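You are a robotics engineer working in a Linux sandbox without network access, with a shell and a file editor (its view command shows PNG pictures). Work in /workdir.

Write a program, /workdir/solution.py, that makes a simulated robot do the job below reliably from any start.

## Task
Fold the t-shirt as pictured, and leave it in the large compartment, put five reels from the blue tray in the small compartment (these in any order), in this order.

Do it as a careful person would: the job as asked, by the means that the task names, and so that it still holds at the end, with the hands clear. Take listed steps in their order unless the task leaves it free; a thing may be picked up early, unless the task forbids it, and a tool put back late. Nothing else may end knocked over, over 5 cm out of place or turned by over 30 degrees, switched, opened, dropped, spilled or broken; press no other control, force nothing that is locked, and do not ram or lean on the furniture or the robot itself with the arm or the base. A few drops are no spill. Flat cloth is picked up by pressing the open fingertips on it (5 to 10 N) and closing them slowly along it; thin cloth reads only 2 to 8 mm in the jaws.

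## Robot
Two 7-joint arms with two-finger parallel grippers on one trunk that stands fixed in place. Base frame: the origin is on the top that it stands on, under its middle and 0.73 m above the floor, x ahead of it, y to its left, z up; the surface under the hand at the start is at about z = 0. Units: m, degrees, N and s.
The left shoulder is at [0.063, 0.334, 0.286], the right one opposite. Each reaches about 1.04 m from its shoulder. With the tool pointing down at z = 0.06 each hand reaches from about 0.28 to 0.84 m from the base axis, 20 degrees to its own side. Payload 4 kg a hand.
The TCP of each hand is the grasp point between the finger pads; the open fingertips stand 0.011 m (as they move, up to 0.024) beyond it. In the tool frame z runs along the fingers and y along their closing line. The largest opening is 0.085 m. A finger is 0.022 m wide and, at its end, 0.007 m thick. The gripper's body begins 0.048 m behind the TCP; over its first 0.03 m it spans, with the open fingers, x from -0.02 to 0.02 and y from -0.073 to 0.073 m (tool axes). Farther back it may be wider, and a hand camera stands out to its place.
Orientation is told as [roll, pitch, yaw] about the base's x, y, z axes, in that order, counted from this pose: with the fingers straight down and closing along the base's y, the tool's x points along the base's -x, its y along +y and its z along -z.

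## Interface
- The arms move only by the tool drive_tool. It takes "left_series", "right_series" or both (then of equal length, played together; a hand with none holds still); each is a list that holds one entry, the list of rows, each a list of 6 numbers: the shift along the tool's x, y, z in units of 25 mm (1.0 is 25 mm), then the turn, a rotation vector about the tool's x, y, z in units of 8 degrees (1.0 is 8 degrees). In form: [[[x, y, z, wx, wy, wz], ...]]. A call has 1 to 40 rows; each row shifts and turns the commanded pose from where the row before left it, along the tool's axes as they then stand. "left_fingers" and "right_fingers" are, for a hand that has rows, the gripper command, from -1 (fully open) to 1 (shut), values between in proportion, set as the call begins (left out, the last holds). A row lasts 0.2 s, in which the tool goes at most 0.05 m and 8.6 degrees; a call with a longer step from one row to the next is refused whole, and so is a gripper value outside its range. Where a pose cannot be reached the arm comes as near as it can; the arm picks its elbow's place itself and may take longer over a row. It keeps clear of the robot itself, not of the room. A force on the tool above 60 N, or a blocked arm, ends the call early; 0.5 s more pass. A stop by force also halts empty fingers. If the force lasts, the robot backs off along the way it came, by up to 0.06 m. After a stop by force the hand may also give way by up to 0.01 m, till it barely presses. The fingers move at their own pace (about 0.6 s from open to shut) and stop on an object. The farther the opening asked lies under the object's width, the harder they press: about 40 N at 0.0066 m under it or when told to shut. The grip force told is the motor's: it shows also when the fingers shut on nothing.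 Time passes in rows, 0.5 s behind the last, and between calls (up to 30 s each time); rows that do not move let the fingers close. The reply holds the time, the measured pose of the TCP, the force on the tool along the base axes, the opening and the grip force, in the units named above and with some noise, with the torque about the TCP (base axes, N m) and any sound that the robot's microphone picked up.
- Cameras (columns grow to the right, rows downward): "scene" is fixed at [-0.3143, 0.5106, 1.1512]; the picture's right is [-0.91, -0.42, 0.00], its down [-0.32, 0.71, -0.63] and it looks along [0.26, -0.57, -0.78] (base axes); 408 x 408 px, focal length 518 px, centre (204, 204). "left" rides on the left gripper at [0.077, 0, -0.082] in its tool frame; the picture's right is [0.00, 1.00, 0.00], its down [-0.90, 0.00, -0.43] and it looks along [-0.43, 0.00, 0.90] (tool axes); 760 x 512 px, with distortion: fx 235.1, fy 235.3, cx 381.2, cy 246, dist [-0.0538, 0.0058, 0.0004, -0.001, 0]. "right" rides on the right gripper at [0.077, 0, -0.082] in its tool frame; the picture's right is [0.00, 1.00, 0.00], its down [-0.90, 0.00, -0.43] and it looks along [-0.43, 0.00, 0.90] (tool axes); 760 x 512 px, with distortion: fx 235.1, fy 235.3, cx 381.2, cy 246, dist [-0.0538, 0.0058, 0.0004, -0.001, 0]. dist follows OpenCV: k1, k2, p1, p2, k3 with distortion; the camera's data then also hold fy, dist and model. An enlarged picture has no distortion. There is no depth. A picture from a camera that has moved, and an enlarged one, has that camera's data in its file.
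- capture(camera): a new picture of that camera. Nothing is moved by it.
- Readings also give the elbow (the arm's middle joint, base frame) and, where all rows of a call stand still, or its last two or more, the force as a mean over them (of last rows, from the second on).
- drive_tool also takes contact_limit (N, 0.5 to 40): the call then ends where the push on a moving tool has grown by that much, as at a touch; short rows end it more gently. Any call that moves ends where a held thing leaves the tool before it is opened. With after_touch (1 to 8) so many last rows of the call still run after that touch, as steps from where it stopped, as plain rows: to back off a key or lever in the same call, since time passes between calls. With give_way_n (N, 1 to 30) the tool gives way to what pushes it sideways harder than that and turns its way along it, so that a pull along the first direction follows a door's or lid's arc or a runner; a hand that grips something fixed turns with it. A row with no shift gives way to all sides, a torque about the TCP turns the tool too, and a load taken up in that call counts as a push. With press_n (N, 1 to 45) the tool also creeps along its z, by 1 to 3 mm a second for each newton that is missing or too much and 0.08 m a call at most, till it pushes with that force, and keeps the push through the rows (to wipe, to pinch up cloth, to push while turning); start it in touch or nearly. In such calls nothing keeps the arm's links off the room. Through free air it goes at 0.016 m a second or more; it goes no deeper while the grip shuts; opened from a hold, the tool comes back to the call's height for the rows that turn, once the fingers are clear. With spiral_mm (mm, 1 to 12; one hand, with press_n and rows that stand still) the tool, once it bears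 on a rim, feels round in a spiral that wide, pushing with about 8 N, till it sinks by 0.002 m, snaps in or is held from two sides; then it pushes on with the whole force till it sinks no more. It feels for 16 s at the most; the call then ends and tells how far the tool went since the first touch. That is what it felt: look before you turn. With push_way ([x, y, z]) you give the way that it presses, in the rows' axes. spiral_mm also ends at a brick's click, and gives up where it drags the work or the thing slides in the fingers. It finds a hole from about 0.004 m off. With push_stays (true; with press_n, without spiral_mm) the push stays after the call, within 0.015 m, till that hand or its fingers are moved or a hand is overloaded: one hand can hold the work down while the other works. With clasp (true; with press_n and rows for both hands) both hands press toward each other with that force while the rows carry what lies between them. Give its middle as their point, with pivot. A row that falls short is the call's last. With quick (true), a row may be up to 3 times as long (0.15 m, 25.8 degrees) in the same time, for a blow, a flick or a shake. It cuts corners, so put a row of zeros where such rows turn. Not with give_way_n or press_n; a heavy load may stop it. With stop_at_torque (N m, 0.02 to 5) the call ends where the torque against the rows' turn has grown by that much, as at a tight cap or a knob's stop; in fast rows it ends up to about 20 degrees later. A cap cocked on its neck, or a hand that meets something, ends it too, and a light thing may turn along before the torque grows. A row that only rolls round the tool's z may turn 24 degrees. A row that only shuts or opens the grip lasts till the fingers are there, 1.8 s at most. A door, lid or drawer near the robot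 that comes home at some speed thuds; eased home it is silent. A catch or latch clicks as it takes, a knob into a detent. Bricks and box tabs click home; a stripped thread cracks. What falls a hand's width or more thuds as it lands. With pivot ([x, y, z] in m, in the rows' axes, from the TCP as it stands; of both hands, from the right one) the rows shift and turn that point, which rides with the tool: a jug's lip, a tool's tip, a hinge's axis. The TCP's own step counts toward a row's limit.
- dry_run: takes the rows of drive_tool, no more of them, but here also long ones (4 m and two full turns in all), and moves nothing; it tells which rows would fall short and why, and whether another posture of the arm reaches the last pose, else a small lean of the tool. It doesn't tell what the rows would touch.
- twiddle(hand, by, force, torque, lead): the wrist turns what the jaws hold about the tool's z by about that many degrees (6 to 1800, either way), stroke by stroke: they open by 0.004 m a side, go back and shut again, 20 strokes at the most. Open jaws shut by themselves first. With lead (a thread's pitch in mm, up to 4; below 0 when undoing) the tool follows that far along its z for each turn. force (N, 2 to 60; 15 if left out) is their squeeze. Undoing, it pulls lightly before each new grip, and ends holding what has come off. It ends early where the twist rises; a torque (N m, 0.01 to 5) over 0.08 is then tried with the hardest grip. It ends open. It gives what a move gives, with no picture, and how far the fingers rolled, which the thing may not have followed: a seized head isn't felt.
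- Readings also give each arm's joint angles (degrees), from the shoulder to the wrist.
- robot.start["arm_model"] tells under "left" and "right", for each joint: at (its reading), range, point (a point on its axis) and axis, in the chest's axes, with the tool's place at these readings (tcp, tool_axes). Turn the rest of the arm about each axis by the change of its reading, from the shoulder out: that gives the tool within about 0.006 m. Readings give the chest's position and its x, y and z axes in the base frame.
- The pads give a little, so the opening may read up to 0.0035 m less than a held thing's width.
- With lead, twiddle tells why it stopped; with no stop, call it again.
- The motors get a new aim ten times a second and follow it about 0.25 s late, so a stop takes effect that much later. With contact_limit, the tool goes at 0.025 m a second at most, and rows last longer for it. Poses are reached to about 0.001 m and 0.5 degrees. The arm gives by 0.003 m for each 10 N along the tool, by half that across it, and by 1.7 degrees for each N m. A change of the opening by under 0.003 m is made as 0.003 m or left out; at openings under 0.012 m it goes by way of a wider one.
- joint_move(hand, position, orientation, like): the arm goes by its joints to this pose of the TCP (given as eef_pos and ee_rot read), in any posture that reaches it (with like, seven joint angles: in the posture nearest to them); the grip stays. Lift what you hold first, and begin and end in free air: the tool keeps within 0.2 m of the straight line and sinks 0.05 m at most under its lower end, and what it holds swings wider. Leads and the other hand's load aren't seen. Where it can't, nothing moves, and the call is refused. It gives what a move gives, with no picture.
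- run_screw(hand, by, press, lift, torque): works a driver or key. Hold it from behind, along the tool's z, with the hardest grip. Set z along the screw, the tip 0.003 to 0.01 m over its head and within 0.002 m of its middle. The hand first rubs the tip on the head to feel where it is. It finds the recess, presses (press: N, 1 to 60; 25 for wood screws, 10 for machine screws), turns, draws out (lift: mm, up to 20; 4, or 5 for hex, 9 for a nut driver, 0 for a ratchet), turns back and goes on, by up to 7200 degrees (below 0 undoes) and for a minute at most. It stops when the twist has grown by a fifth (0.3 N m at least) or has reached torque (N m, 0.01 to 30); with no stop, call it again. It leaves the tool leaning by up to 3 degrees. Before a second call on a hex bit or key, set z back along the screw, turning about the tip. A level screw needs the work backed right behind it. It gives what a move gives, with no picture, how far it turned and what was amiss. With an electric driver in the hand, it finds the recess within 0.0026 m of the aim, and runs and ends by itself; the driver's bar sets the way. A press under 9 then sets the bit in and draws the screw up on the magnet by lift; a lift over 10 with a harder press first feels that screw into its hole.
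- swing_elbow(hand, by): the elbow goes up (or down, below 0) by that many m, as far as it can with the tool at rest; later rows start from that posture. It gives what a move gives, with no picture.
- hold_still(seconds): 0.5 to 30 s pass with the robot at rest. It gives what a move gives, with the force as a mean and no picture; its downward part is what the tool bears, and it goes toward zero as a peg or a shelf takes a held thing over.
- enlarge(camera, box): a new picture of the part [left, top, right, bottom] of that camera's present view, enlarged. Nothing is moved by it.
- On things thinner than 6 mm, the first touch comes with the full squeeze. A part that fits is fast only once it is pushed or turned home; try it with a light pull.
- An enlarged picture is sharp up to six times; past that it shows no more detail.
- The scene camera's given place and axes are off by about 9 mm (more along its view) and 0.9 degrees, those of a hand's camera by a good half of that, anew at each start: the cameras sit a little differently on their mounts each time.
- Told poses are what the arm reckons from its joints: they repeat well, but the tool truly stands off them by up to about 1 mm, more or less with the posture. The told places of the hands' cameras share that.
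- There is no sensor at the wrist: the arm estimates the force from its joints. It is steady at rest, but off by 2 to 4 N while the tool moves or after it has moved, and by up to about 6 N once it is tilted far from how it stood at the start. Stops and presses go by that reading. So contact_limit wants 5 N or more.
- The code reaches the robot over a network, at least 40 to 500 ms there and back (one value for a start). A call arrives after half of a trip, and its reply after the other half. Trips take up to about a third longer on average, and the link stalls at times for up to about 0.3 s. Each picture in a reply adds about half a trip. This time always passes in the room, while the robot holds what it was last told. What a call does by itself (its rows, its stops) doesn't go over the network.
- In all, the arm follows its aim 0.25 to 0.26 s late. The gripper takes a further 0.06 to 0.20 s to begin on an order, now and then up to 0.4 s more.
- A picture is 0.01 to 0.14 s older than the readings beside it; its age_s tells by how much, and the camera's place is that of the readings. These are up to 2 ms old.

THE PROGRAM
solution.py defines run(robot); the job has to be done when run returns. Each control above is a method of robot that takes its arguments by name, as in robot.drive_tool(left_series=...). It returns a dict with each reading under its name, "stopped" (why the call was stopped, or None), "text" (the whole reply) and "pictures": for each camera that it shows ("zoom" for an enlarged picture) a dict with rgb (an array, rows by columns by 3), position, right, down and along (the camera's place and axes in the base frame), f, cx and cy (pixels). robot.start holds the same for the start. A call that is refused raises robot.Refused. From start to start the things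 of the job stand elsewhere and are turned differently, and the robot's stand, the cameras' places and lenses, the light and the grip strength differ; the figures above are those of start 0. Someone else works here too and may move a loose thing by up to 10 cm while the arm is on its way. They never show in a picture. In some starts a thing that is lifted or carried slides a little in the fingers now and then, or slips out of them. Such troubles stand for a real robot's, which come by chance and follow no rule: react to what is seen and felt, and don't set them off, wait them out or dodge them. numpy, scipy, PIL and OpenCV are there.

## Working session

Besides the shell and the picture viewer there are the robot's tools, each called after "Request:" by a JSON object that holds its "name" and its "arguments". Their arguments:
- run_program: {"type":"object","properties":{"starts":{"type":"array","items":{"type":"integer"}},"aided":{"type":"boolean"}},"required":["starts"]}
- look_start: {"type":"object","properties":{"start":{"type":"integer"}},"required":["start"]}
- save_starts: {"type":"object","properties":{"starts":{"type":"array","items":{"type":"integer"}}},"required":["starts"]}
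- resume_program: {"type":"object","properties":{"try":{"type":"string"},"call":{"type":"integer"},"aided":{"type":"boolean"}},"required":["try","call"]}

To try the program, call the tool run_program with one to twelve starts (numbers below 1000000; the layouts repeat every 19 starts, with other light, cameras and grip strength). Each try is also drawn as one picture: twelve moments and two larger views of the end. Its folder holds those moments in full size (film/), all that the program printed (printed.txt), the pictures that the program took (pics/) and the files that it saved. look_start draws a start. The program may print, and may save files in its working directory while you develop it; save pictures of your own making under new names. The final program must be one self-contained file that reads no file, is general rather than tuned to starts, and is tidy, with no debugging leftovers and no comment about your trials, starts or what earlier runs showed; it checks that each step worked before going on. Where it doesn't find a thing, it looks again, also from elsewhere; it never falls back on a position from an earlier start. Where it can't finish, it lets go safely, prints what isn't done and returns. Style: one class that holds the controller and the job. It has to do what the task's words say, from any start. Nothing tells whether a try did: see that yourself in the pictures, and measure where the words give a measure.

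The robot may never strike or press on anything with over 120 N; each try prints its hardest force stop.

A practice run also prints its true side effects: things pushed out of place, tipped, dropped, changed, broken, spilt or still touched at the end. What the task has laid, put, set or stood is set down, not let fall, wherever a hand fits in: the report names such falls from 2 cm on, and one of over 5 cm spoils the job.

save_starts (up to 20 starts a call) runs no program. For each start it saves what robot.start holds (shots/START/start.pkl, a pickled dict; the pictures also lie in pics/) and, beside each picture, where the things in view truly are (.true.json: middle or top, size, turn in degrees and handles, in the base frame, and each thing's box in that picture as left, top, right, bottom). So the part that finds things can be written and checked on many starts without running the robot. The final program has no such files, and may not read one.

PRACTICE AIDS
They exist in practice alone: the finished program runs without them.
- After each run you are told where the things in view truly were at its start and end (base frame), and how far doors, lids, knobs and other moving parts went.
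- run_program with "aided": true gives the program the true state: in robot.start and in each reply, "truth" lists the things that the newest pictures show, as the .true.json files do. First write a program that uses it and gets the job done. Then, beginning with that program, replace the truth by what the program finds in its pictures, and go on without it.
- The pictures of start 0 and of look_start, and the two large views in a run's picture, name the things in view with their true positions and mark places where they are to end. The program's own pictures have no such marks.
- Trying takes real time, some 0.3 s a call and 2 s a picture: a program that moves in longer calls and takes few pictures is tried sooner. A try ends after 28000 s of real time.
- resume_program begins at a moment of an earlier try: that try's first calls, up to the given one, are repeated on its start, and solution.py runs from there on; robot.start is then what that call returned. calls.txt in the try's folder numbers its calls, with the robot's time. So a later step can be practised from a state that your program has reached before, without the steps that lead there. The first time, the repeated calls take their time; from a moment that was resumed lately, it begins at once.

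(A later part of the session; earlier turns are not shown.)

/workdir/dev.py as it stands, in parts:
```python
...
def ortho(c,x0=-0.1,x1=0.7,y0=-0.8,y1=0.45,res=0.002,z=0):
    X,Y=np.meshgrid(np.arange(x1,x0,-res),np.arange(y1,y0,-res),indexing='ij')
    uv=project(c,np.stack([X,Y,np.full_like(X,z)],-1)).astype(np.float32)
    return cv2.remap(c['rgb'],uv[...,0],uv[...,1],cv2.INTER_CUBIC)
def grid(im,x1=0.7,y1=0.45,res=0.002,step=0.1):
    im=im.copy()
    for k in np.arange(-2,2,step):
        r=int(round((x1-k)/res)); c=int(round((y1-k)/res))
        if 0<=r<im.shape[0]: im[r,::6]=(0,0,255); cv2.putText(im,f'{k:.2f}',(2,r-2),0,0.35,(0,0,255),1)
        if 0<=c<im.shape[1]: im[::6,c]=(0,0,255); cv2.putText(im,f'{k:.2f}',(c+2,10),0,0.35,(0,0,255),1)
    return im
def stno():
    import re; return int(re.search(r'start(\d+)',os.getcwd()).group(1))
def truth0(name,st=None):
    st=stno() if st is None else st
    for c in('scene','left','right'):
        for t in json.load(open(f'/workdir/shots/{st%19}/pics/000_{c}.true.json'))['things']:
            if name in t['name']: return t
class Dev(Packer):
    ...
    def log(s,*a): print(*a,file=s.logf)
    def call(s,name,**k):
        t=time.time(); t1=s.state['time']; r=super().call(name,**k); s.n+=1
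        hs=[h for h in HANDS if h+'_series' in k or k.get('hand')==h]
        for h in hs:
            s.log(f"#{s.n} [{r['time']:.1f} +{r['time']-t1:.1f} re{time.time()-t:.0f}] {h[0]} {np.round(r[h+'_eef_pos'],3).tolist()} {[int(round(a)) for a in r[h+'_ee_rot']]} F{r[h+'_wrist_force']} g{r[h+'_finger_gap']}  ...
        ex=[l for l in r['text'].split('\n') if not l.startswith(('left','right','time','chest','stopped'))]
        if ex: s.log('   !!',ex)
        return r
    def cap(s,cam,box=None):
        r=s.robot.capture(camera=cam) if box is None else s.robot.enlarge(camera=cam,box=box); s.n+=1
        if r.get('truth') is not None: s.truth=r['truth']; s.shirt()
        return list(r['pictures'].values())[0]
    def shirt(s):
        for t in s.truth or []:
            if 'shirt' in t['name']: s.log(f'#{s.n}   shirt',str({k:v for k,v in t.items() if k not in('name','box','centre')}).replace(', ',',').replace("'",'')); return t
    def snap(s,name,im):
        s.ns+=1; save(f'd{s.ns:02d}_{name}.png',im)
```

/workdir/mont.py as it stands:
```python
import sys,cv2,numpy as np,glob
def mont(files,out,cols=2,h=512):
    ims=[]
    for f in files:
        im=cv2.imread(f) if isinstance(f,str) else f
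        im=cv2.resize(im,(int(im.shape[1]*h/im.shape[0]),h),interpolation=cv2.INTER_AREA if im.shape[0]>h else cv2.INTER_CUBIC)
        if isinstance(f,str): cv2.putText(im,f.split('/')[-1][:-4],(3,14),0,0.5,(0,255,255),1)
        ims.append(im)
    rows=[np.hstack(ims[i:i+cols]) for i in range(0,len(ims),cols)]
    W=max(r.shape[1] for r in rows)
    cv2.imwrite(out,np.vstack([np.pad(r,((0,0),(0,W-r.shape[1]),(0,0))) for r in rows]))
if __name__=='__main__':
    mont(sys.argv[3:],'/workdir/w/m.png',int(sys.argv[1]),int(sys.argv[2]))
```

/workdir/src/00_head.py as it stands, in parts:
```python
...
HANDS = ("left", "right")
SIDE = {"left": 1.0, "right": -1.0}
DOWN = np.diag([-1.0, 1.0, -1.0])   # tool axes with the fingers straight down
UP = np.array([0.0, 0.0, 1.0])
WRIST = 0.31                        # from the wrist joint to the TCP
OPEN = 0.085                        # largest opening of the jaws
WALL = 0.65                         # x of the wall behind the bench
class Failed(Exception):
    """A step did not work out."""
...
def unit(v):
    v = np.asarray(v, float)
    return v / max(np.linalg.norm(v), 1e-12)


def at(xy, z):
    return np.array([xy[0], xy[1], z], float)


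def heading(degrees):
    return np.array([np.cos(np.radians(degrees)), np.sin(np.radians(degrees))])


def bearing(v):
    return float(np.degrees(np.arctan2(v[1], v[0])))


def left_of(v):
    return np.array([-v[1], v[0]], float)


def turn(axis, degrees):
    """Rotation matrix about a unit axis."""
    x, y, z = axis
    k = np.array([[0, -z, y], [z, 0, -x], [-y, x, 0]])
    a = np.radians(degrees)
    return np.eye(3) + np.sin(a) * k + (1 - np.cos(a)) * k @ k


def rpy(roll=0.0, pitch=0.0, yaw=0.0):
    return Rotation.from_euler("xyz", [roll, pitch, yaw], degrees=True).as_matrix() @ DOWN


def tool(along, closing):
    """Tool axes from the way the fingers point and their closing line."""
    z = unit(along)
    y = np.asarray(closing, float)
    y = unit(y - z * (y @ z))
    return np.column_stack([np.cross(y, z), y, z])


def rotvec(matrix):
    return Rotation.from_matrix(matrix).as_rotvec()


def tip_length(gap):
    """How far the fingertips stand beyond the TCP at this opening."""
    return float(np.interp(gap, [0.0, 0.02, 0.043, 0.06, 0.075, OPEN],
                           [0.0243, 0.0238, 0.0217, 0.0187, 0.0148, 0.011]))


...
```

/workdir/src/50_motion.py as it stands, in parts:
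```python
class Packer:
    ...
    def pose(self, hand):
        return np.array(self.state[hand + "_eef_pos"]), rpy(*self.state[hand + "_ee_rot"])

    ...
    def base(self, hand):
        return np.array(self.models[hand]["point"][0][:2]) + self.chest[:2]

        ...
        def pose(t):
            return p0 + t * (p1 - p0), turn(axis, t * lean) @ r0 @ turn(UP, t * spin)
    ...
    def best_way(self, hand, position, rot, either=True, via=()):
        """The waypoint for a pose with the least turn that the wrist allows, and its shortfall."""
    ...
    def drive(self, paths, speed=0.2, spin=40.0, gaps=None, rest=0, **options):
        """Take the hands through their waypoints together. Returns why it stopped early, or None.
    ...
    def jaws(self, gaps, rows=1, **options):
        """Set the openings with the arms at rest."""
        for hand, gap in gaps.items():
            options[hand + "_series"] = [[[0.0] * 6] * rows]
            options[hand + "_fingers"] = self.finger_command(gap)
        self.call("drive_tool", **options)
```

```bash
cd /workdir; cut -c1-170 runs/007_start0/log.txt; for i in 8 18; do echo; grep -v shirt runs/007_start$i/log.txt| cut -c1-170 | head -12; done; grep -B1 -A1 "stopped" runs/007_start8/log.txt | cut -c1-200;  python3 mont.py 3 420 runs/007_start0/d01* runs/007_start1/d01* runs/007_start18/d01* $(for i in 0 1 18; do ls runs/007_start$i/pics/*zoom.png; done)
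```

```text
short 0.0007794342979892398
#1 [5.8 +5.8 re8] l [0.448,-0.025,0.102] [63,60,154] F[0.0,-2.8,1.6] g0.0504 0 q[3,62,-5,111,-91,72,145] 
#1 [5.8 +5.8 re8] r [0.3,-0.619,0.38] [0,0,0] F[-1.1,0.8,1.1] g0.0853 0 q[-16,9,41,85,-6,88,-122] 
#2   shirt {corners: [[0.091,-0.1,0.004],[0.24,-0.268,0.008],[0.29,-0.195,0.002],[0.121,-0.051,0.004]],top_z: 0.111,own_corners: [[0.113,-0.155,0.001],[0.185,-0.146,0.001
#3 [7.3 +1.5 re2] l [0.444,-0.083,0.089] [63,60,153] F[2.8,-2.5,1.3] g0.0504 0 q[9,64,-8,109,-98,68,146] 
#4 [8.5 +1.2 re2] l [0.444,-0.083,0.091] [64,59,154] F[1.1,-3.4,5.0] g0.0032 36 q[9,64,-8,109,-97,68,145] 
#5 [11.9 +3.4 re9] l [0.494,-0.464,0.091] [63,59,149] F[1.2,-1.3,5.1] g0.0032 35 q[43,84,-8,38,-92,46,93] 
#6 [13.5 +1.6 re3] l [0.494,-0.463,0.091] [63,59,149] F[1.8,-3.0,2.5] g0.0496 0 q[43,84,-8,38,-92,46,93] 
#7 [14.7 +1.2 re1] l [0.499,-0.408,0.1] [62,60,149] F[1.9,0.1,2.8] g0.0496 0 q[38,77,-11,54,-95,47,106] 
#8   shirt {corners: [[0.091,-0.1,0.004],[0.24,-0.268,0.008],[0.29,-0.195,0.002],[0.121,-0.051,0.004]],top_z: 0.111,own_corners: [[0.113,-0.155,0.001],[0.185,-0.146,0.001
[{'name': 'folding leaflet', 'centre': [0.542, -0.669, 0.133], 'size': [0.42, 0.193, 0.265], 'yaw': -90.0, 'tilt': 0, 'foot_top_z': [0.0, 0.265]}]
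#9 [20.2 +5.5 re35] l [0.237,-0.236,0.04] [0,0,0] F[0.5,0.3,0.1] g0.0396 0 q[80,54,16,72,-16,55,118] 
#10 [21.8 +1.6 re75] l [0.236,-0.238,0.028] [0,0,0] F[2.2,-0.9,3.2] g0.0396 0 q[80,55,15,72,-16,53,118] stopped in row 5 (left hand): the force on the tool changed 
#11 [27.4 +5.6 re194] l [0.236,-0.238,0.028] [0,0,0] F[-1.1,0.2,6.3] g0.0036 9 q[80,55,15,72,-15,54,118] 
#12 [31.4 +4.0 re57] l [0.331,-0.098,0.677] [-70,0,0] F[-0.2,-2.0,0.1] g0.0032 7 q[45,0,18,76,-62,70,156] 
#13   shirt {corners: [[0.251,-0.066,0.503],[0.346,-0.188,0.22],[0.437,-0.132,0.301],[0.333,-0.038,0.219]],top_z: 0.678,own_corners: [[0.33,-0.046,0.214],[0.29,-0.096,0.3
#13   shirt {corners: [[0.251,-0.066,0.503],[0.346,-0.188,0.22],[0.437,-0.132,0.301],[0.333,-0.038,0.219]],top_z: 0.678,own_corners: [[0.33,-0.046,0.214],[0.29,-0.096,0.3
short 0.00033836411205741246
#14 [33.9 +2.5 re16] r [0.314,-0.32,0.265] [-9,-82,91] F[-1.0,-1.7,-0.5] g0.0853 0 q[-84,49,-42,122,-33,74,-33] 
#15   shirt {corners: [[0.265,-0.12,0.413],[0.36,-0.184,0.224],[0.425,-0.095,0.296],[0.246,-0.075,0.502]],top_z: 0.679,own_corners: [[0.294,-0.077,0.214],[0.286,-0.104,0.
#15   shirt {corners: [[0.265,-0.12,0.413],[0.36,-0.184,0.224],[0.425,-0.095,0.296],[0.246,-0.075,0.502]],top_z: 0.679,own_corners: [[0.294,-0.077,0.214],[0.286,-0.104,0.
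#16 [35.6 +1.7 re11] r [0.345,-0.161,0.238] [-9,-82,90] F[-0.7,-0.9,0.0] g0.0853 0 q[-65,58,-52,137,-58,41,-18] 
#17   shirt {corners: [[0.264,-0.118,0.413],[0.356,-0.187,0.225],[0.429,-0.106,0.296],[0.246,-0.073,0.503]],top_z: 0.679,own_corners: [[0.3,-0.074,0.213],[0.288,-0.102,0.
#18 [37.5 +1.9 re12] r [0.344,-0.161,0.238] [-9,-82,91] F[-0.5,-0.3,0.2] g0.0032 40 q[-65,58,-52,138,-58,41,-17] 
#19   shirt {corners: [[0.246,-0.077,0.502],[0.342,-0.193,0.264],[0.429,-0.115,0.299],[0.297,-0.064,0.218]],top_z: 0.678,own_corners: [[0.297,-0.074,0.213],[0.287,-0.105,
short 0.0015710268923775775
#20 [40.0 +2.5 re21] l [0.3,0.071,0.451] [-30,0,0] F[1.3,0.5,0.5] g0.0032 6 q[46,-8,19,95,-23,78,154] 
#20 [40.0 +2.5 re21] r [0.3,-0.309,0.451] [0,-30,90] F[-0.7,-1.1,-2.4] g0.0032 40 q[-96,-8,-55,91,-30,112,-55] 
#21   shirt {corners: [[0.269,0.061,0.419],[0.297,-0.337,0.456],[0.352,-0.311,0.164],[0.342,0.045,0.397]],top_z: 0.484,own_corners: [[0.342,-0.316,0.165],[0.324,-0.021,0.
#22   shirt {corners: [[0.269,0.062,0.419],[0.297,-0.337,0.456],[0.345,-0.313,0.164],[0.343,0.045,0.397]],top_z: 0.484,own_corners: [[0.335,-0.317,0.164],[0.33,-0.021,0.1
#23 [41.9 +1.9 re13] l [0.3,0.094,0.45] [-30,0,0] F[1.3,-1.8,0.5] g0.0032 6 q[45,-9,21,96,-23,80,157] 
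#23 [41.9 +1.9 re13] r [0.3,-0.336,0.449] [0,-30,90] F[-1.0,1.6,0.2] g0.0032 40 q[-95,-4,-55,90,-27,110,-55] 
#24   shirt {corners: [[0.298,-0.363,0.455],[0.301,-0.366,0.462],[0.345,0.057,0.397],[0.268,0.08,0.421]],top_z: 0.482,own_corners: [[0.298,-0.312,0.165],[0.311,-0.013,0.1
#25 [47.7 +5.8 re49] l [0.499,0.096,0.055] [-30,0,0] F[1.7,-1.4,1.0] g0.0032 7 q[155,-55,127,108,27,26,146] stopped in row 17 (right hand): the force on the tool passed
#25 [47.7 +5.8 re49] r [0.499,-0.335,0.057] [0,-29,89] F[-3.2,0.3,4.9] g0.0032 40 q[-42,50,-36,102,-1,41,-74] stopped in row 17 (right hand): the force on the tool passed
   !! ['stops so far: 1, the hardest at 60 N']
#26 [48.9 +1.2 re10] l [0.497,0.096,0.056] [-30,0,0] F[-0.1,-1.4,1.0] g0.04 0 q[155,-56,127,108,26,26,146] 
#26 [48.9 +1.2 re10] r [0.498,-0.335,0.058] [0,-29,89] F[-1.4,-0.4,-0.2] g0.04 0 q[-42,50,-36,102,-1,41,-74] 
   !! ['stops so far: 1, the hardest at 60 N']
#27 [51.5 +2.6 re7] l [0.4,0.18,0.349] [-30,0,0] F[-0.1,-1.1,-0.3] g0.04 0 q[111,-29,83,102,2,67,153] 
#27 [51.5 +2.6 re7] r [0.4,-0.42,0.35] [0,-29,89] F[-1.6,0.6,0.1] g0.04 0 q[-68,20,-46,87,-12,88,-67] 
   !! ['stops so far: 1, the hardest at 60 N']
#28 [53.9 +2.4 re3] l [0.374,-0.018,0.382] [-11,5,-1] F[-0.1,0.5,-0.1] g0.0853 0 q[175,-38,93,73,30,91,106] 
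   !! ['stops so far: 1, the hardest at 60 N']
#29   shirt {corners: [[0.239,0.023,0.002],[0.242,-0.292,0.008],[0.526,-0.364,0.006],[0.542,0.078,0.016]],top_z: 0.039,own_corners: [[0.242,-0.292,0.008],[0.239,0.023,0.0
#30   shirt {corners: [[0.239,0.023,0.002],[0.242,-0.292,0.008],[0.526,-0.364,0.006],[0.542,0.078,0.016]],top_z: 0.039,own_corners: [[0.242,-0.292,0.008],[0.239,0.023,0.0

short 0.0005063922326306075
#1 [6.1 +6.1 re10] l [0.353,0.09,0.102] [63,59,161] F[2.6,1.8,1.6] g0.0504 0 q[-1,65,14,135,-87,89,172] 
#1 [6.1 +6.1 re10] r [0.3,-0.62,0.38] [0,0,0] F[0.6,-0.3,0.0] g0.0851 0 q[-24,8,31,84,-4,87,-124] 
#3 [8.3 +2.2 re3] l [0.359,0.033,0.089] [63,59,161] F[5.4,2.3,3.9] g0.0504 0 q[6,66,8,134,-99,87,172] 
#4 [10.0 +1.7 re3] l [0.358,0.033,0.091] [63,59,162] F[5.9,0.0,4.3] g0.0032 30 q[6,66,8,135,-98,87,171] 
#5 [15.3 +5.3 re14] l [0.492,-0.465,0.091] [63,59,149] F[3.1,1.6,3.7] g0.0032 30 q[46,83,1,38,-101,50,93] 
#6 [16.8 +1.5 re3] l [0.493,-0.465,0.09] [62,60,149] F[3.4,2.3,3.1] g0.0504 0 q[46,83,1,39,-101,49,94] 
#7 [18.8 +2.0 re2] l [0.5,-0.407,0.102] [62,60,149] F[2.3,0.1,0.5] g0.0504 0 q[42,76,0,54,-104,54,103] 
[{'name': 'folding leaflet', 'centre': [0.541, -0.67, 0.133], 'size': [0.42, 0.193, 0.265], 'yaw': -90.0, 'tilt': 0, 'foot_top_z': [0.0, 0.265]}]
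#9 [25.2 +6.4 re36] l [0.142,-0.083,0.039] [0,0,0] F[0.0,2.0,0.8] g0.0403 0 q[92,38,19,111,-21,32,121] 
#10 [27.1 +1.9 re73] l [0.143,-0.083,0.028] [0,0,0] F[0.8,2.1,1.6] g0.0403 0 q[91,39,17,112,-22,30,122] stopped in row 5 (left hand): the force on the tool changed 
#11 [32.9 +5.8 re195] l [0.142,-0.084,0.029] [0,0,0] F[2.1,-2.7,6.1] g0.0045 11 q[91,39,17,112,-21,30,121] 

short 0.0006736951106643031
#1 [4.5 +4.5 re6] l [0.489,0.107,0.304] [59,60,129] F[3.9,0.6,-3.5] g0.0504 0 q[-16,47,-19,82,-51,92,103] stopped in row 20 (left hand): the arm was blocked; the comm
#1 [4.5 +4.5 re6] r [0.3,-0.616,0.38] [0,0,0] F[0.1,-0.9,-0.5] g0.0852 0 q[81,-52,60,85,49,115,172] stopped in row 20 (left hand): the arm was blocked; the comm
   !! ['the left wrist leant on something, up to 77 N', 'stops so far: 1']
#3 [5.9 +1.4 re2] l [0.49,0.106,0.296] [58,60,129] F[2.2,-0.1,-4.5] g0.0504 0 q[-16,48,-19,82,-50,91,104] stopped in row 2 (left hand): the arm was blocked (hand on s
   !! ['the left wrist leant on something, up to 70 N', 'hardest press of base, trunk or arm so far: 55 N', 'stops so far: 2']
#4 [7.2 +1.3 re3] l [0.49,0.106,0.295] [57,60,128] F[1.9,-0.9,-4.4] g0.0 19 q[-16,48,-19,82,-50,91,104] 
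   !! ['the left wrist leant on something, up to 16 N', 'hardest press of base, trunk or arm so far: 55 N', 'stops so far: 2']
#5 [12.8 +5.6 re12] l [0.492,-0.468,0.093] [63,60,149] F[-3.0,3.9,-0.1] g0.0 19 q[40,86,-24,37,-76,40,93] 
   !! ['the left wrist leant on something, up to 14 N', 'hardest press of base, trunk or arm so far: 55 N', 'stops so far: 2']
#6 [19.0 +6.2 re10] l [0.471,-0.475,0.103] [64,60,150] F[-21.3,10.4,10.6] g0.0448 0 q[40,84,-26,41,-78,38,96] 
   !! ['hardest press of base, trunk or arm so far: 55 N', 'stops so far: 2']
#9 [25.2 +6.4 re36] l [0.142,-0.083,0.039] [0,0,0] F[0.0,2.0,0.8] g0.0403 0 q[92,38,19,111,-21,32,121] 
#10 [27.1 +1.9 re73] l [0.143,-0.083,0.028] [0,0,0] F[0.8,2.1,1.6] g0.0403 0 q[91,39,17,112,-22,30,122] stopped in row 5 (left hand): the force on the tool changed 
#11 [32.9 +5.8 re195] l [0.142,-0.084,0.029] [0,0,0] F[2.1,-2.7,6.1] g0.0045 11 q[91,39,17,112,-21,30,121] 
--
#24   shirt {corners: [[0.233,0.077,0.024],[0.246,-0.021,0.068],[0.391,0.07,0.259],[0.348,0.113,0.173]],top_z: 0.45,own_corners: [[0.29,0.015,0.002],[0.256,0.089,0.135],[0.29,0.082,0.426],[0.248,0.071
#25 [58.9 +6.3 re54] l [0.49,0.095,0.061] [-30,0,0] F[0.7,1.1,1.1] g0.004 9 q[154,-55,127,109,25,26,148] stopped in row 17 (right hand): the force on the tool passed
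#25 [58.9 +6.3 re54] r [0.487,-0.335,0.06] [0,-30,90] F[0.0,-1.7,-1.6] g0.0 26 q[-49,54,-46,103,11,42,-84] stopped in row 17 (right hand): the force on the tool passed
   !! ['stops so far: 1, the hardest at 60 N']
```

View /workdir/w/m.png

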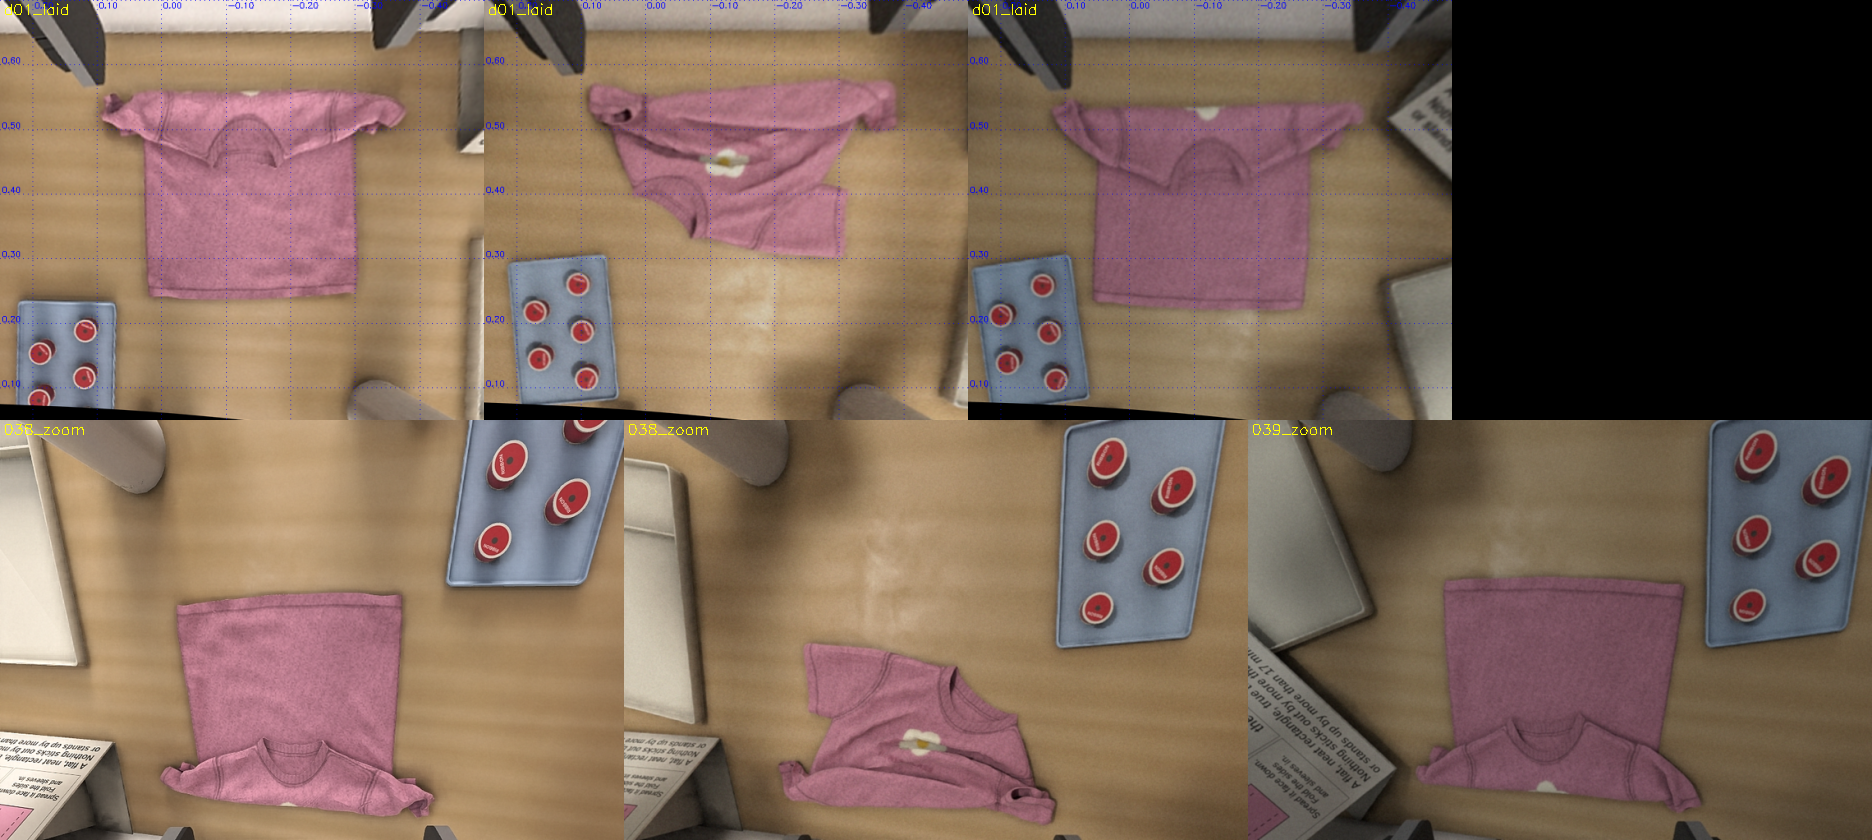

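```bash
cd /workdir; cat > src/55_posture.py <<'EOF'
    def strain(self, hand, tcp, along):
        """How far (m) the wrist lies outside its easy room, for fingers pointing these ways."""
        wrist = tcp - WRIST * along
        flat = wrist[..., :2] - self.base(hand)
        radius = np.linalg.norm(flat, axis=-1)
        rise = wrist[..., 2] - self.chest[2]
        span = np.hypot(radius, rise)
        bend = np.arccos(np.clip((span ** 2 + FOREARM ** 2 - UPPER_ARM ** 2) / (2 * span * FOREARM), -1, 1))
        slope = np.arctan2(rise, radius) - bend
        outward = np.sum(along[..., :2] * flat, axis=-1) / radius
        kink = np.degrees(np.arccos(np.clip(outward * np.cos(slope) + along[..., 2] * np.sin(slope), -1, 1)))
        excess = [0.22 - radius, 0.27 - span, span - 0.705, (kink - 108) / 200,
                  wrist[..., 0] - (WALL - 0.06), 0.14 - np.hypot(wrist[..., 0], wrist[..., 1])]
        return sum(np.maximum(e, 0) for e in excess)

    def easy(self, hand, tcp, closing, camera=None, lean=(0.0, 0.0), level=False):
        """A pose with the fingers as near to pointing down as the arm allows with ease.

        closing is the level closing line, camera the side on which the camera should ride,
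        lean the wanted level part of the fingers' way. With level, both tips stay equally high.
        """
        tcp, closing = np.asarray(tcp, float), unit(closing[:2])
        steps = np.arange(-0.9, 0.901, 0.03)
        across, lengthwise = np.meshgrid(steps, [0.0] if level else steps)
        flat = (across[..., None] * left_of(closing) + lengthwise[..., None] * closing).reshape(-1, 2)
        flat = flat[np.linalg.norm(flat, axis=1) < 0.95]
        along = np.c_[flat, -np.sqrt(1 - np.sum(flat ** 2, axis=1))]
        cost = np.sum((flat - lean) ** 2, axis=1) + 30 * self.strain(hand, tcp, along)
        rot = tool(along[np.argmin(cost)], at(closing, 0))
        if camera is None:
            camera = tcp[:2] - self.base(hand)
        if rot[:2, 0] @ np.asarray(camera)[:2] < 0:
            rot = rot @ turn(UP, 180)
        return tcp, rot

    def travel(self, goals, gaps=None, height=0.2, fast=True):
        """Take empty hands to these poses, crossing the bench no lower than height."""
        paths = {}
        for hand, (position, rot) in goals.items():
            here = self.pose(hand)[0]
            via = [at(here, max(here[2], height))]
            over = at(position, max(position[2], height))
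            paths[hand] = via + [self.best_way(hand, over, rot, False, via)[0], np.asarray(position, float)]
        stopped = self.drive(paths, *((0.36, 75.0) if fast else ()), gaps=gaps)
        if stopped:
            raise Failed(stopped)

    def off(self, hand, goal):
        """How far (m) the hand is from a pose, its turn counted at the length of the gripper."""
        position, rot = self.pose(hand)
        return np.linalg.norm(position - goal[0]) + 0.1 * np.linalg.norm(rotvec(rot.T @ goal[1]))

    def rest_pose(self, hand):
        return self.easy(hand, [0.33, 0.17 if hand == "left" else -0.52, 0.33], (0, 1), (-1, 0))

    def raise_elbow(self, hand):
        """Bring an elbow that has wandered to the side back over the arm."""
        joints = self.state[hand + "_joint angles"]
        if abs(joints[2]) < 45 and abs(joints[4]) < 100:
            return
        position, rot = self.pose(hand)
        swing = bearing(position[:2] - WRIST * rot[:2, 2] - self.base(hand))
        roll = (swing - bearing(rot[:, 0]) + 180) % 360 - 180
        like = [-SIDE[hand] * swing, 20.0, 0.0, 85.0, 0.0, 75.0, SIDE[hand] * roll]
        angles = Rotation.from_matrix(rot @ DOWN).as_euler("xyz", degrees=True)
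        self.call("joint_move", hand=hand, position=position.tolist(), orientation=angles.tolist(),
                  like=[float(np.clip(a, -174, 174)) for a in like])

EOF
sed -i 's/^WRIST = 0.31 .*/UPPER_ARM, FOREARM = 0.421, 0.314\n&/' src/00_head.py
cat > exp2.py <<'EOF'
import sys; sys.path.insert(0,'/workdir')
from dev import *
class X(Dev):
    def leaf_pose(s,foot,yaw,up=0.10,beta=75):
        w=at(heading(yaw),0); back=at(left_of(heading(yaw)),0)
        slope=back*np.sin(np.radians(27))+UP*np.cos(np.radians(27)); n=np.cross(w,slope)
        z=w*np.sin(np.radians(beta))-slope*np.cos(np.radians(beta))
        R=tool(z,n)
        if R[2,0]<0: R=R@turn(UP,180)
        return at(foot,0)+slope*up+w*0.005,R
    def slide(s,h,foot,yaw,ys):
        best=max(((u,b) for u in (0.07,0.08,0.09,0.1,0.11) for b in (70,75,80,85,90)),key=lambda k:min(0.6-(lambda p,R:(p-0.37*R[:,2])[0])(*s.leaf_pose(foot,yaw,*k)),(lambda p,R:(p-0.31*R[:,2])[2])(*s.leaf_pose(foot,yaw,*k))-0.055,0.03)-1e-4*abs(k[1]-75)-0.01*abs(k[0]-0.1))
        s.log('grip',best)
        p,R=s.leaf_pose(foot,yaw,*best); pre=p-0.055*R[:,2]
        stand=np.array([min(pre[0]-0.04,0.42),pre[1],pre[2]+0.03])
        s.travel({h:(stand,R)},gaps={h:0.05},height=0.3); s.drive({h:[pre,p]},speed=0.12)
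        s.jaws({h:0})
        b=s.leaf_pose([0.447,ys],-90,*best)
        s.drive({h:[s.leaf_pose([0.447,foot[1]-0.02],-90,*best),b]},speed=0.15,spin=20)
        s.jaws({h:0.05}); q=b[0]-0.06*b[1][:,2]; s.drive({h:[q,q+[-0.1,0.02,0.1]]})
    def park(s):
        t=truth0('leaflet'); yaw=t['yaw']; w=heading(yaw); foot=np.array(t['centre'][:2])-0.21*w-0.0955*left_of(w)
        s.travel({h:s.rest_pose(h) for h in HANDS},height=0.35)
        s.slide('left',foot,yaw,-0.33); s.home('left')
        s.slide('right',np.array([0.447,-0.33]),-90,-0.74)
        s.travel({'right':s.easy('right',[0.38,-0.4,0.3],(0,1),(-1,0))}); s.raise_elbow('right')
    def home(s,*hs):
        s.travel({h:s.rest_pose(h) for h in hs})
        for h in hs: s.raise_elbow(h)
    def top(s,h,name,y=-0.14):
        s.travel({h:(np.array([0.38,y,0.4]),rpy(0,5,0))},gaps={h:OPEN})
        c=s.cap(h); c=s.cap(h,[180,30,580,300]); s.snap(name,grid(ortho(c,0.1,0.7,-0.5,0.2,0.001),0.7,0.2,0.001)); return c
    def pinch(s,P,gap,style=0):
        s.travel({h:(at(p,0.045),R) for h,(p,R) in P.items()},gaps={h:gap for h in P},height=0.12)
        z=tip_length(gap)
        if style==0:
            s.drive({h:[at(p,z*-R[2,2]+0.003)] for h,(p,R) in P.items()},speed=0.05)
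            s.jaws({h:0 for h in P},press_n=6)
        else:
            s.drive({h:[at(p,z*-R[2,2]+0.000)] for h,(p,R) in P.items()},speed=0.05)
            s.drive({h:[at(p,0.0243*-R[2,2]+0.000)] for h,(p,R) in P.items()},speed=0.005,gaps={h:0 for h in P})
def run(robot):
    s=X(robot); st=stno(); s.park()
    t=truth0('shirt'); k=np.array(t['own_corners'][2]); u=unit(np.array(t['centre'][:2])-k[:2]); g=k[:2]+0.012*u
    s.travel({'left':(at(g,0.04),rpy())},gaps={'left':0.04})
    s.drive({'left':[at(g,0.026)]},speed=0.05)
    s.jaws({'left':0},press_n=6)
    s.drive({'left':[at(g,0.2),(np.array([0.33,-0.12,0.4]),rpy(-20,0,0)),(np.array([0.33,-0.1,0.68]),rpy(-70,0,0))]},speed=0.23,gaps={'left':0})
    s.cap('left'); c=np.array(s.shirt()['own_corners'])
    R=tool([0.15,1,-0.15],[1,0,0]); g=c[3]+[0,0,0.015]
    wp,sh=s.best_way('right',g-0.16*R[:,2],R if R[2,0]>0 else R@turn(UP,180),False); s.log('short',sh)
    s.drive({'right':[wp]},speed=0.4,spin=80,gaps={'right':OPEN}); s.cap('right'); c=np.array(s.shirt()['own_corners']); g=c[3]+[0,0,0.012]
    s.drive({'right':[g]}); s.jaws({'right':0})
    yc=-0.14
    def both(x,half,z,closing=(1,0),lean=0.): return {h:s.easy(h,[x,yc+SIDE[h]*half,z],closing,(0,-SIDE[h]) if closing[0] else (-1,0),lean=(lean,0)) for h in HANDS}
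    def path(*L): return {h:[l[h] for l in L] for h in HANDS}
    def S(x,z):
        d=both(x,0.22,z); d['left']=s.easy('left',d['left'][0],(0,1),(-1,0)); return d
    s.drive(path(S(0.33,0.42),S(0.22,0.36),S(0.25,0.26),S(0.46,0.08),S(0.54,0.04)))
    s.jaws({'left':0.04,'right':0.04})
    s.home('left','right'); s.top('left','laid')
    c=np.array(s.shirt()['own_corners'][:2]); c=c[np.argsort(-c[:,1])]
    if abs(np.linalg.norm(c[0]-c[1])-0.32)>0.03: return
    v=[0,2,5,6,14,16,17,18].index(st)
    closing=(0,1) if v%2 else (1,0); gap=0.04 if v%4<2 else 0.03
    P={h:s.easy(h,c[i]+[0.012 if closing[0] else 0.016,-SIDE[h]*(0.016 if closing[0] else 0.012),0.024],closing,(0,-SIDE[h]) if closing[0] else (1,0),level=True) for i,h in enumerate(HANDS)}
    if closing[0]: P['right']=s.easy('right',P['right'][0],(0.6,-0.8),(0.8,0.6),level=True)
    s.pinch(P,gap,v//4)
    s.cap('left'); s.cap('right')
    def H(x,z): return {h:s.easy(h,[x,yc+SIDE[h]*0.143,z],P[h][1][:2,1],P[h][1][:2,0]) for h in HANDS}
    s.drive(path(H(0.3,0.15),H(0.42,0.49),H(0.59,0.46),H(0.59,0.42),H(0.52,0.35),H(0.26,0.1),H(0.19,0.035)),gaps={h:0 for h in HANDS})
    s.cap('left'); s.cap('right')
    s.jaws({h:0.04 for h in HANDS})
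    s.home('left','right'); s.top('left','flat')
EOF
cp exp2.py solution.py; python3 -c "import dev"
```

```text
(no output)
```

Request:
{"name": "run_program", "arguments": {"starts": [0,2,5,6,14,16,17,18], "aided": true}}

```text
start 0: the program ran to its end; ended at 102 s after 43 calls; force stops 0; side effects: none; picture: runs/008_start0/film.png
truly, at the start (base frame, m): pink t-shirt middle [0.192, -0.151, 0.032], its own corners (two of the hem, then the upper outer ends) [[0.113, -0.155, 0.001], [0.185, -0.146, 0.001], [0.241, -0.249, 0.001], [0.137, -0.074, 0.001]], the middle of its top edge [0.276, -0.173, 0.005], 21% lying open; reel middle [0.089, 0.185, 0.015], turned 173.0 degrees; small compartment top [0.011, -0.583, 0.004], turned -92.0 degrees; reel middle [0.053, 0.12, 0.015], turned 148.0 degrees; reel middle [0.159, 0.183, 0.015], turned -137.0 degrees; reel middle [0.192, 0.116, 0.015], turned -112.0 degrees; reel middle [0.122, 0.118, 0.015], turned -162.0 degrees; folding leaflet middle [0.509, -0.284, 0.133], turned -86.0 degrees; kit tray middle [0.148, -0.587, 0.011], turned -92.0 degrees
truly, at the end (base frame, m): large compartment top [0.187, -0.588, 0.004], turned -92.0 degrees; pink t-shirt middle [0.389, -0.134, 0.004], its own corners (two of the hem, then the upper outer ends) [[0.17, -0.297, 0.014], [0.166, 0.017, 0.003], [0.475, 0.068, 0.004], [0.497, -0.293, 0.001]], the middle of its top edge [0.586, -0.128, 0.002], 96% lying open; reel middle [0.089, 0.185, 0.015], turned 173.0 degrees; small compartment top [0.011, -0.583, 0.004], turned -92.0 degrees; reel middle [0.053, 0.12, 0.015], turned 148.0 degrees; reel middle [0.159, 0.183, 0.015], turned -137.0 degrees; reel middle [0.192, 0.116, 0.015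], turned -112.0 degrees; reel middle [0.122, 0.118, 0.015], turned -162.0 degrees; kit tray middle [0.148, -0.587, 0.011], turned -92.0 degrees

start 2: the program ran to its end; ended at 103 s after 44 calls; force stops 1, the hardest at 60 N; side effects: none; picture: runs/008_start2/film.png
truly, at the start (base frame, m): large compartment top [0.199, -0.581, 0.004], turned -98.0 degrees; pink t-shirt middle [0.192, -0.151, 0.032], its own corners (two of the hem, then the upper outer ends) [[0.113, -0.155, 0.001], [0.185, -0.146, 0.001], [0.241, -0.249, 0.001], [0.137, -0.074, 0.001]], the middle of its top edge [0.276, -0.173, 0.005], 21% lying open; reel middle [0.212, 0.081, 0.015], turned -163.0 degrees; small compartment top [0.025, -0.557, 0.004], turned -98.0 degrees; reel middle [0.143, 0.084, 0.015], turned 147.0 degrees; reel middle [0.25, 0.145, 0.015], turned -138.0 degrees; reel middle [0.181, 0.148, 0.015], turned 172.0 degrees; reel middle [0.281, 0.077, 0.015], turned -113.0 degrees; folding leaflet middle [0.526, -0.262, 0.133], turned -88.0 degrees; kit tray middle [0.16, -0.576, 0.011], turned -98.0 degrees
truly, at the end (base frame, m): large compartment top [0.199, -0.581, 0.004], turned -98.0 degrees; pink t-shirt middle [0.578, -0.183, 0.021], its own corners (two of the hem, then the upper outer ends) [[0.586, -0.269, 0.056], [0.494, -0.082, 0.012], [0.596, 0.029, 0.008], [0.567, -0.341, 0.001]], the middle of its top edge [0.592, -0.18, 0.002], 28% lying open; reel middle [0.212, 0.081, 0.015], turned -163.0 degrees; small compartment top [0.025, -0.557, 0.004], turned -98.0 degrees; reel middle [0.143, 0.084, 0.015], turned 147.0 degrees; reel middle [0.25, 0.145, 0.015], turned -138.0 degrees; reel middle [0.181, 0.148, 0.015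], turned 172.0 degrees; reel middle [0.281, 0.077, 0.015], turned -113.0 degrees; kit tray middle [0.16, -0.576, 0.011], turned -98.0 degrees

start 5: the program ran to its end; ended at 101 s after 43 calls; force stops 1, the hardest at 60 N; side effects: none; picture: runs/008_start5/film.png
truly, at the start (base frame, m): large compartment top [0.212, -0.538, 0.004], turned -85.0 degrees; pink t-shirt middle [0.192, -0.151, 0.032], its own corners (two of the hem, then the upper outer ends) [[0.113, -0.155, 0.001], [0.185, -0.146, 0.001], [0.241, -0.249, 0.001], [0.137, -0.074, 0.001]], the middle of its top edge [0.276, -0.173, 0.005], 21% lying open; reel middle [0.092, 0.211, 0.015], turned 166.0 degrees; small compartment top [0.036, -0.553, 0.004], turned -85.0 degrees; reel middle [0.16, 0.2, 0.015], turned -144.0 degrees; reel middle [0.184, 0.13, 0.015], turned -119.0 degrees; reel middle [0.115, 0.14, 0.015], turned -169.0 degrees; reel middle [0.047, 0.151, 0.015], turned 141.0 degrees; folding leaflet middle [0.489, -0.298, 0.133], turned -85.0 degrees; kit tray middle [0.173, -0.541, 0.011], turned -85.0 degrees; blue tray middle [0.121, 0.173, 0.005], turned -99.0 degrees
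truly, at the end (base frame, m): large compartment top [0.212, -0.538, 0.004], turned -85.0 degrees; pink t-shirt middle [0.596, -0.128, 0.024], its own corners (two of the hem, then the upper outer ends) [[0.645, -0.304, 0.007], [0.644, -0.015, 0.012], [0.552, 0.024, 0.006], [0.585, -0.322, 0.001]], the middle of its top edge [0.632, -0.13, 0.002], 25% lying open; reel middle [0.092, 0.211, 0.015], turned 166.0 degrees; small compartment top [0.036, -0.553, 0.004], turned -85.0 degrees; reel middle [0.16, 0.2, 0.015], turned -144.0 degrees; reel middle [0.184, 0.13, 0.015], turned -119.0 degrees; reel middle [0.115, 0.14, 0.015], turned -169.0 degrees; reel middle [0.047, 0.151, 0.015], turned 141.0 degrees; kit tray middle [0.173, -0.541, 0.011], turned -85.0 degrees

start 6: the program ran to its end; ended at 105 s after 44 calls; force stops 1, the hardest at 60 N; side effects: none; picture: runs/008_start6/film.png
truly, at the start (base frame, m): large compartment top [0.223, -0.587, 0.004], turned -96.0 degrees; pink t-shirt middle [0.192, -0.151, 0.032], its own corners (two of the hem, then the upper outer ends) [[0.113, -0.155, 0.001], [0.185, -0.146, 0.001], [0.241, -0.249, 0.001], [0.137, -0.074, 0.001]], the middle of its top edge [0.276, -0.173, 0.005], 21% lying open; reel middle [0.179, 0.182, 0.015], turned 145.0 degrees; small compartment top [0.048, -0.569, 0.004], turned -96.0 degrees; reel middle [0.176, 0.108, 0.015], turned 170.0 degrees; reel middle [0.239, 0.148, 0.015], turned -165.0 degrees; reel middle [0.116, 0.142, 0.015], turned 120.0 degrees; reel middle [0.236, 0.074, 0.015], turned -140.0 degrees; folding leaflet middle [0.518, -0.328, 0.133], turned -99.0 degrees; blue tray middle [0.192, 0.137, 0.005], turned -120.0 degrees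; kit tray middle [0.185, -0.583, 0.011], turned -96.0 degrees
truly, at the end (base frame, m): large compartment top [0.223, -0.587, 0.004], turned -96.0 degrees; pink t-shirt middle [0.586, -0.166, 0.022], its own corners (two of the hem, then the upper outer ends) [[0.636, -0.207, 0.019], [0.563, 0.009, 0.046], [0.575, 0.02, 0.005], [0.576, -0.345, 0.001]], the middle of its top edge [0.561, -0.188, 0.003], 24% lying open; reel middle [0.179, 0.182, 0.015], turned 145.0 degrees; small compartment top [0.048, -0.569, 0.004], turned -96.0 degrees; reel middle [0.176, 0.108, 0.015], turned 170.0 degrees; reel middle [0.239, 0.148, 0.015], turned -165.0 degrees; reel middle [0.116, 0.142, 0.015], turned 120.0 degrees; reel middle [0.236, 0.074, 0.015], turned -140.0 degrees; kit tray middle [0.185, -0.583, 0.011], turned -96.0 degrees

start 14: the program ran to its end; ended at 101 s after 43 calls; force stops 1, the hardest at 60 N; side effects: none; picture: runs/008_start14/film.png
truly, at the start (base frame, m): large compartment top [0.227, -0.608, 0.004], turned -94.0 degrees; pink t-shirt middle [0.192, -0.151, 0.032], its own corners (two of the hem, then the upper outer ends) [[0.113, -0.155, 0.001], [0.185, -0.146, 0.001], [0.241, -0.249, 0.001], [0.137, -0.074, 0.001]], the middle of its top edge [0.276, -0.173, 0.005], 21% lying open; reel middle [0.205, 0.114, 0.015], turned -108.0 degrees; small compartment top [0.052, -0.597, 0.004], turned -94.0 degrees; reel middle [0.099, 0.177, 0.015], turned 177.0 degrees; reel middle [0.168, 0.179, 0.015], turned -133.0 degrees; reel middle [0.136, 0.112, 0.015], turned -158.0 degrees; reel middle [0.066, 0.109, 0.015], turned 152.0 degrees; folding leaflet middle [0.469, -0.243, 0.133], turned -88.0 degrees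; kit tray middle [0.188, -0.606, 0.011], turned -94.0 degrees
truly, at the end (base frame, m): large compartment top [0.227, -0.608, 0.004], turned -94.0 degrees; pink t-shirt middle [0.602, -0.148, 0.025], its own corners (two of the hem, then the upper outer ends) [[0.637, -0.274, 0.085], [0.648, -0.02, 0.026], [0.559, 0.043, 0.006], [0.567, -0.321, 0.001]], the middle of its top edge [0.6, -0.149, 0.002], 23% lying open; reel middle [0.205, 0.114, 0.015], turned -108.0 degrees; small compartment top [0.052, -0.597, 0.004], turned -94.0 degrees; reel middle [0.099, 0.177, 0.015], turned 177.0 degrees; reel middle [0.168, 0.179, 0.015], turned -133.0 degrees; reel middle [0.136, 0.112, 0.015], turned -158.0 degrees; reel middle [0.066, 0.109, 0.015], turned 152.0 degrees; kit tray middle [0.188, -0.606, 0.011], turned -94.0 degrees

start 16: the program ran to its end; ended at 96 s after 44 calls; force stops 1, the hardest at 60 N; side effects: none; picture: runs/008_start16/film.png
truly, at the start (base frame, m): large compartment top [0.199, -0.579, 0.004], turned -86.0 degrees; pink t-shirt middle [0.192, -0.151, 0.032], its own corners (two of the hem, then the upper outer ends) [[0.113, -0.155, 0.001], [0.185, -0.146, 0.001], [0.241, -0.249, 0.001], [0.137, -0.074, 0.001]], the middle of its top edge [0.276, -0.173, 0.005], 21% lying open; reel middle [0.072, 0.128, 0.015], turned 148.0 degrees; small compartment top [0.024, -0.592, 0.004], turned -86.0 degrees; reel middle [0.109, 0.193, 0.015], turned 173.0 degrees; reel middle [0.141, 0.126, 0.015], turned -162.0 degrees; reel middle [0.178, 0.191, 0.015], turned -137.0 degrees; reel middle [0.21, 0.123, 0.015], turned -112.0 degrees; folding leaflet middle [0.506, -0.32, 0.133], turned -102.0 degrees
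truly, at the end (base frame, m): large compartment top [0.199, -0.579, 0.004], turned -86.0 degrees; pink t-shirt middle [0.594, -0.227, 0.031], its own corners (two of the hem, then the upper outer ends) [[0.555, -0.303, 0.081], [0.603, -0.086, 0.016], [0.571, -0.029, 0.016], [0.564, -0.342, 0.001]], the middle of its top edge [0.61, -0.222, 0.002], 21% lying open; reel middle [0.072, 0.128, 0.015], turned 148.0 degrees; small compartment top [0.024, -0.592, 0.004], turned -86.0 degrees; reel middle [0.109, 0.193, 0.015], turned 173.0 degrees; reel middle [0.141, 0.126, 0.015], turned -162.0 degrees; reel middle [0.178, 0.191, 0.015], turned -137.0 degrees; reel middle [0.21, 0.123, 0.015], turned -112.0 degrees; kit tray middle [0.16, -0.582, 0.011], turned -86.0 degrees

start 17: the program ran to its end; ended at 107 s after 43 calls; force stops 1, the hardest at 60 N; side effects: none; picture: runs/008_start17/film.png
truly, at the start (base frame, m): large compartment top [0.261, -0.566, 0.004], turned -82.0 degrees; pink t-shirt middle [0.192, -0.151, 0.032], its own corners (two of the hem, then the upper outer ends) [[0.113, -0.155, 0.001], [0.185, -0.146, 0.001], [0.241, -0.249, 0.001], [0.137, -0.074, 0.001]], the middle of its top edge [0.276, -0.173, 0.005], 21% lying open; reel middle [0.183, 0.122, 0.015], turned 180.0 degrees; reel middle [0.238, 0.172, 0.015], turned -155.0 degrees; reel middle [0.118, 0.146, 0.015], turned 130.0 degrees; reel middle [0.173, 0.196, 0.015], turned 155.0 degrees; reel middle [0.248, 0.099, 0.015], turned -130.0 degrees; folding leaflet middle [0.456, -0.146, 0.133], turned -90.0 degrees; kit tray middle [0.222, -0.571, 0.011], turned -82.0 degrees
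truly, at the end (base frame, m): large compartment top [0.261, -0.566, 0.004], turned -82.0 degrees; pink t-shirt middle [0.574, -0.196, 0.019], its own corners (two of the hem, then the upper outer ends) [[0.515, -0.266, 0.01], [0.463, -0.086, 0.002], [0.586, -0.015, 0.008], [0.585, -0.32, 0.001]], the middle of its top edge [0.6, -0.187, 0.002], 34% lying open; reel middle [0.183, 0.122, 0.015], turned 180.0 degrees; small compartment top [0.087, -0.591, 0.004], turned -82.0 degrees; reel middle [0.238, 0.172, 0.015], turned -155.0 degrees; reel middle [0.118, 0.146, 0.015], turned 130.0 degrees; reel middle [0.173, 0.196, 0.015], turned 155.0 degrees; reel middle [0.248, 0.099, 0.015], turned -130.0 degrees; kit tray middle [0.222, -0.571, 0.011], turned -82.0 degrees

start 18: the program ran to its end; ended at 115 s after 45 calls; force stops 1, the hardest at 60 N; side effects: none; picture: runs/008_start18/film.png
truly, at the start (base frame, m): large compartment top [0.267, -0.583, 0.004], turned -79.0 degrees; pink t-shirt middle [0.192, -0.151, 0.032], its own corners (two of the hem, then the upper outer ends) [[0.113, -0.155, 0.001], [0.185, -0.146, 0.001], [0.241, -0.249, 0.001], [0.137, -0.074, 0.001]], the middle of its top edge [0.276, -0.173, 0.005], 21% lying open; reel middle [0.222, 0.189, 0.015], turned -126.0 degrees; small compartment top [0.094, -0.617, 0.004], turned -79.0 degrees; reel middle [0.266, 0.129, 0.015], turned -101.0 degrees; reel middle [0.154, 0.179, 0.015], turned -176.0 degrees; reel middle [0.198, 0.119, 0.015], turned -151.0 degrees; reel middle [0.129, 0.108, 0.015], turned 159.0 degrees; folding leaflet middle [0.496, -0.149, 0.133], turned -105.0 degrees; kit tray middle [0.228, -0.591, 0.011], turned -79.0 degrees
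truly, at the end (base frame, m): large compartment top [0.267, -0.583, 0.004], turned -79.0 degrees; pink t-shirt middle [0.592, -0.134, 0.022], its own corners (two of the hem, then the upper outer ends) [[0.578, -0.232, 0.053], [0.557, -0.034, 0.044], [0.571, 0.028, 0.001], [0.57, -0.327, 0.001]], the middle of its top edge [0.616, -0.128, 0.002], 26% lying open; reel middle [0.222, 0.189, 0.015], turned -126.0 degrees; small compartment top [0.094, -0.617, 0.004], turned -79.0 degrees; reel middle [0.266, 0.129, 0.015], turned -101.0 degrees; reel middle [0.154, 0.179, 0.015], turned -176.0 degrees; reel middle [0.198, 0.119, 0.015], turned -151.0 degrees; reel middle [0.129, 0.108, 0.015], turned 159.0 degrees; kit tray middle [0.228, -0.591, 0.011], turned -79.0 degrees
```

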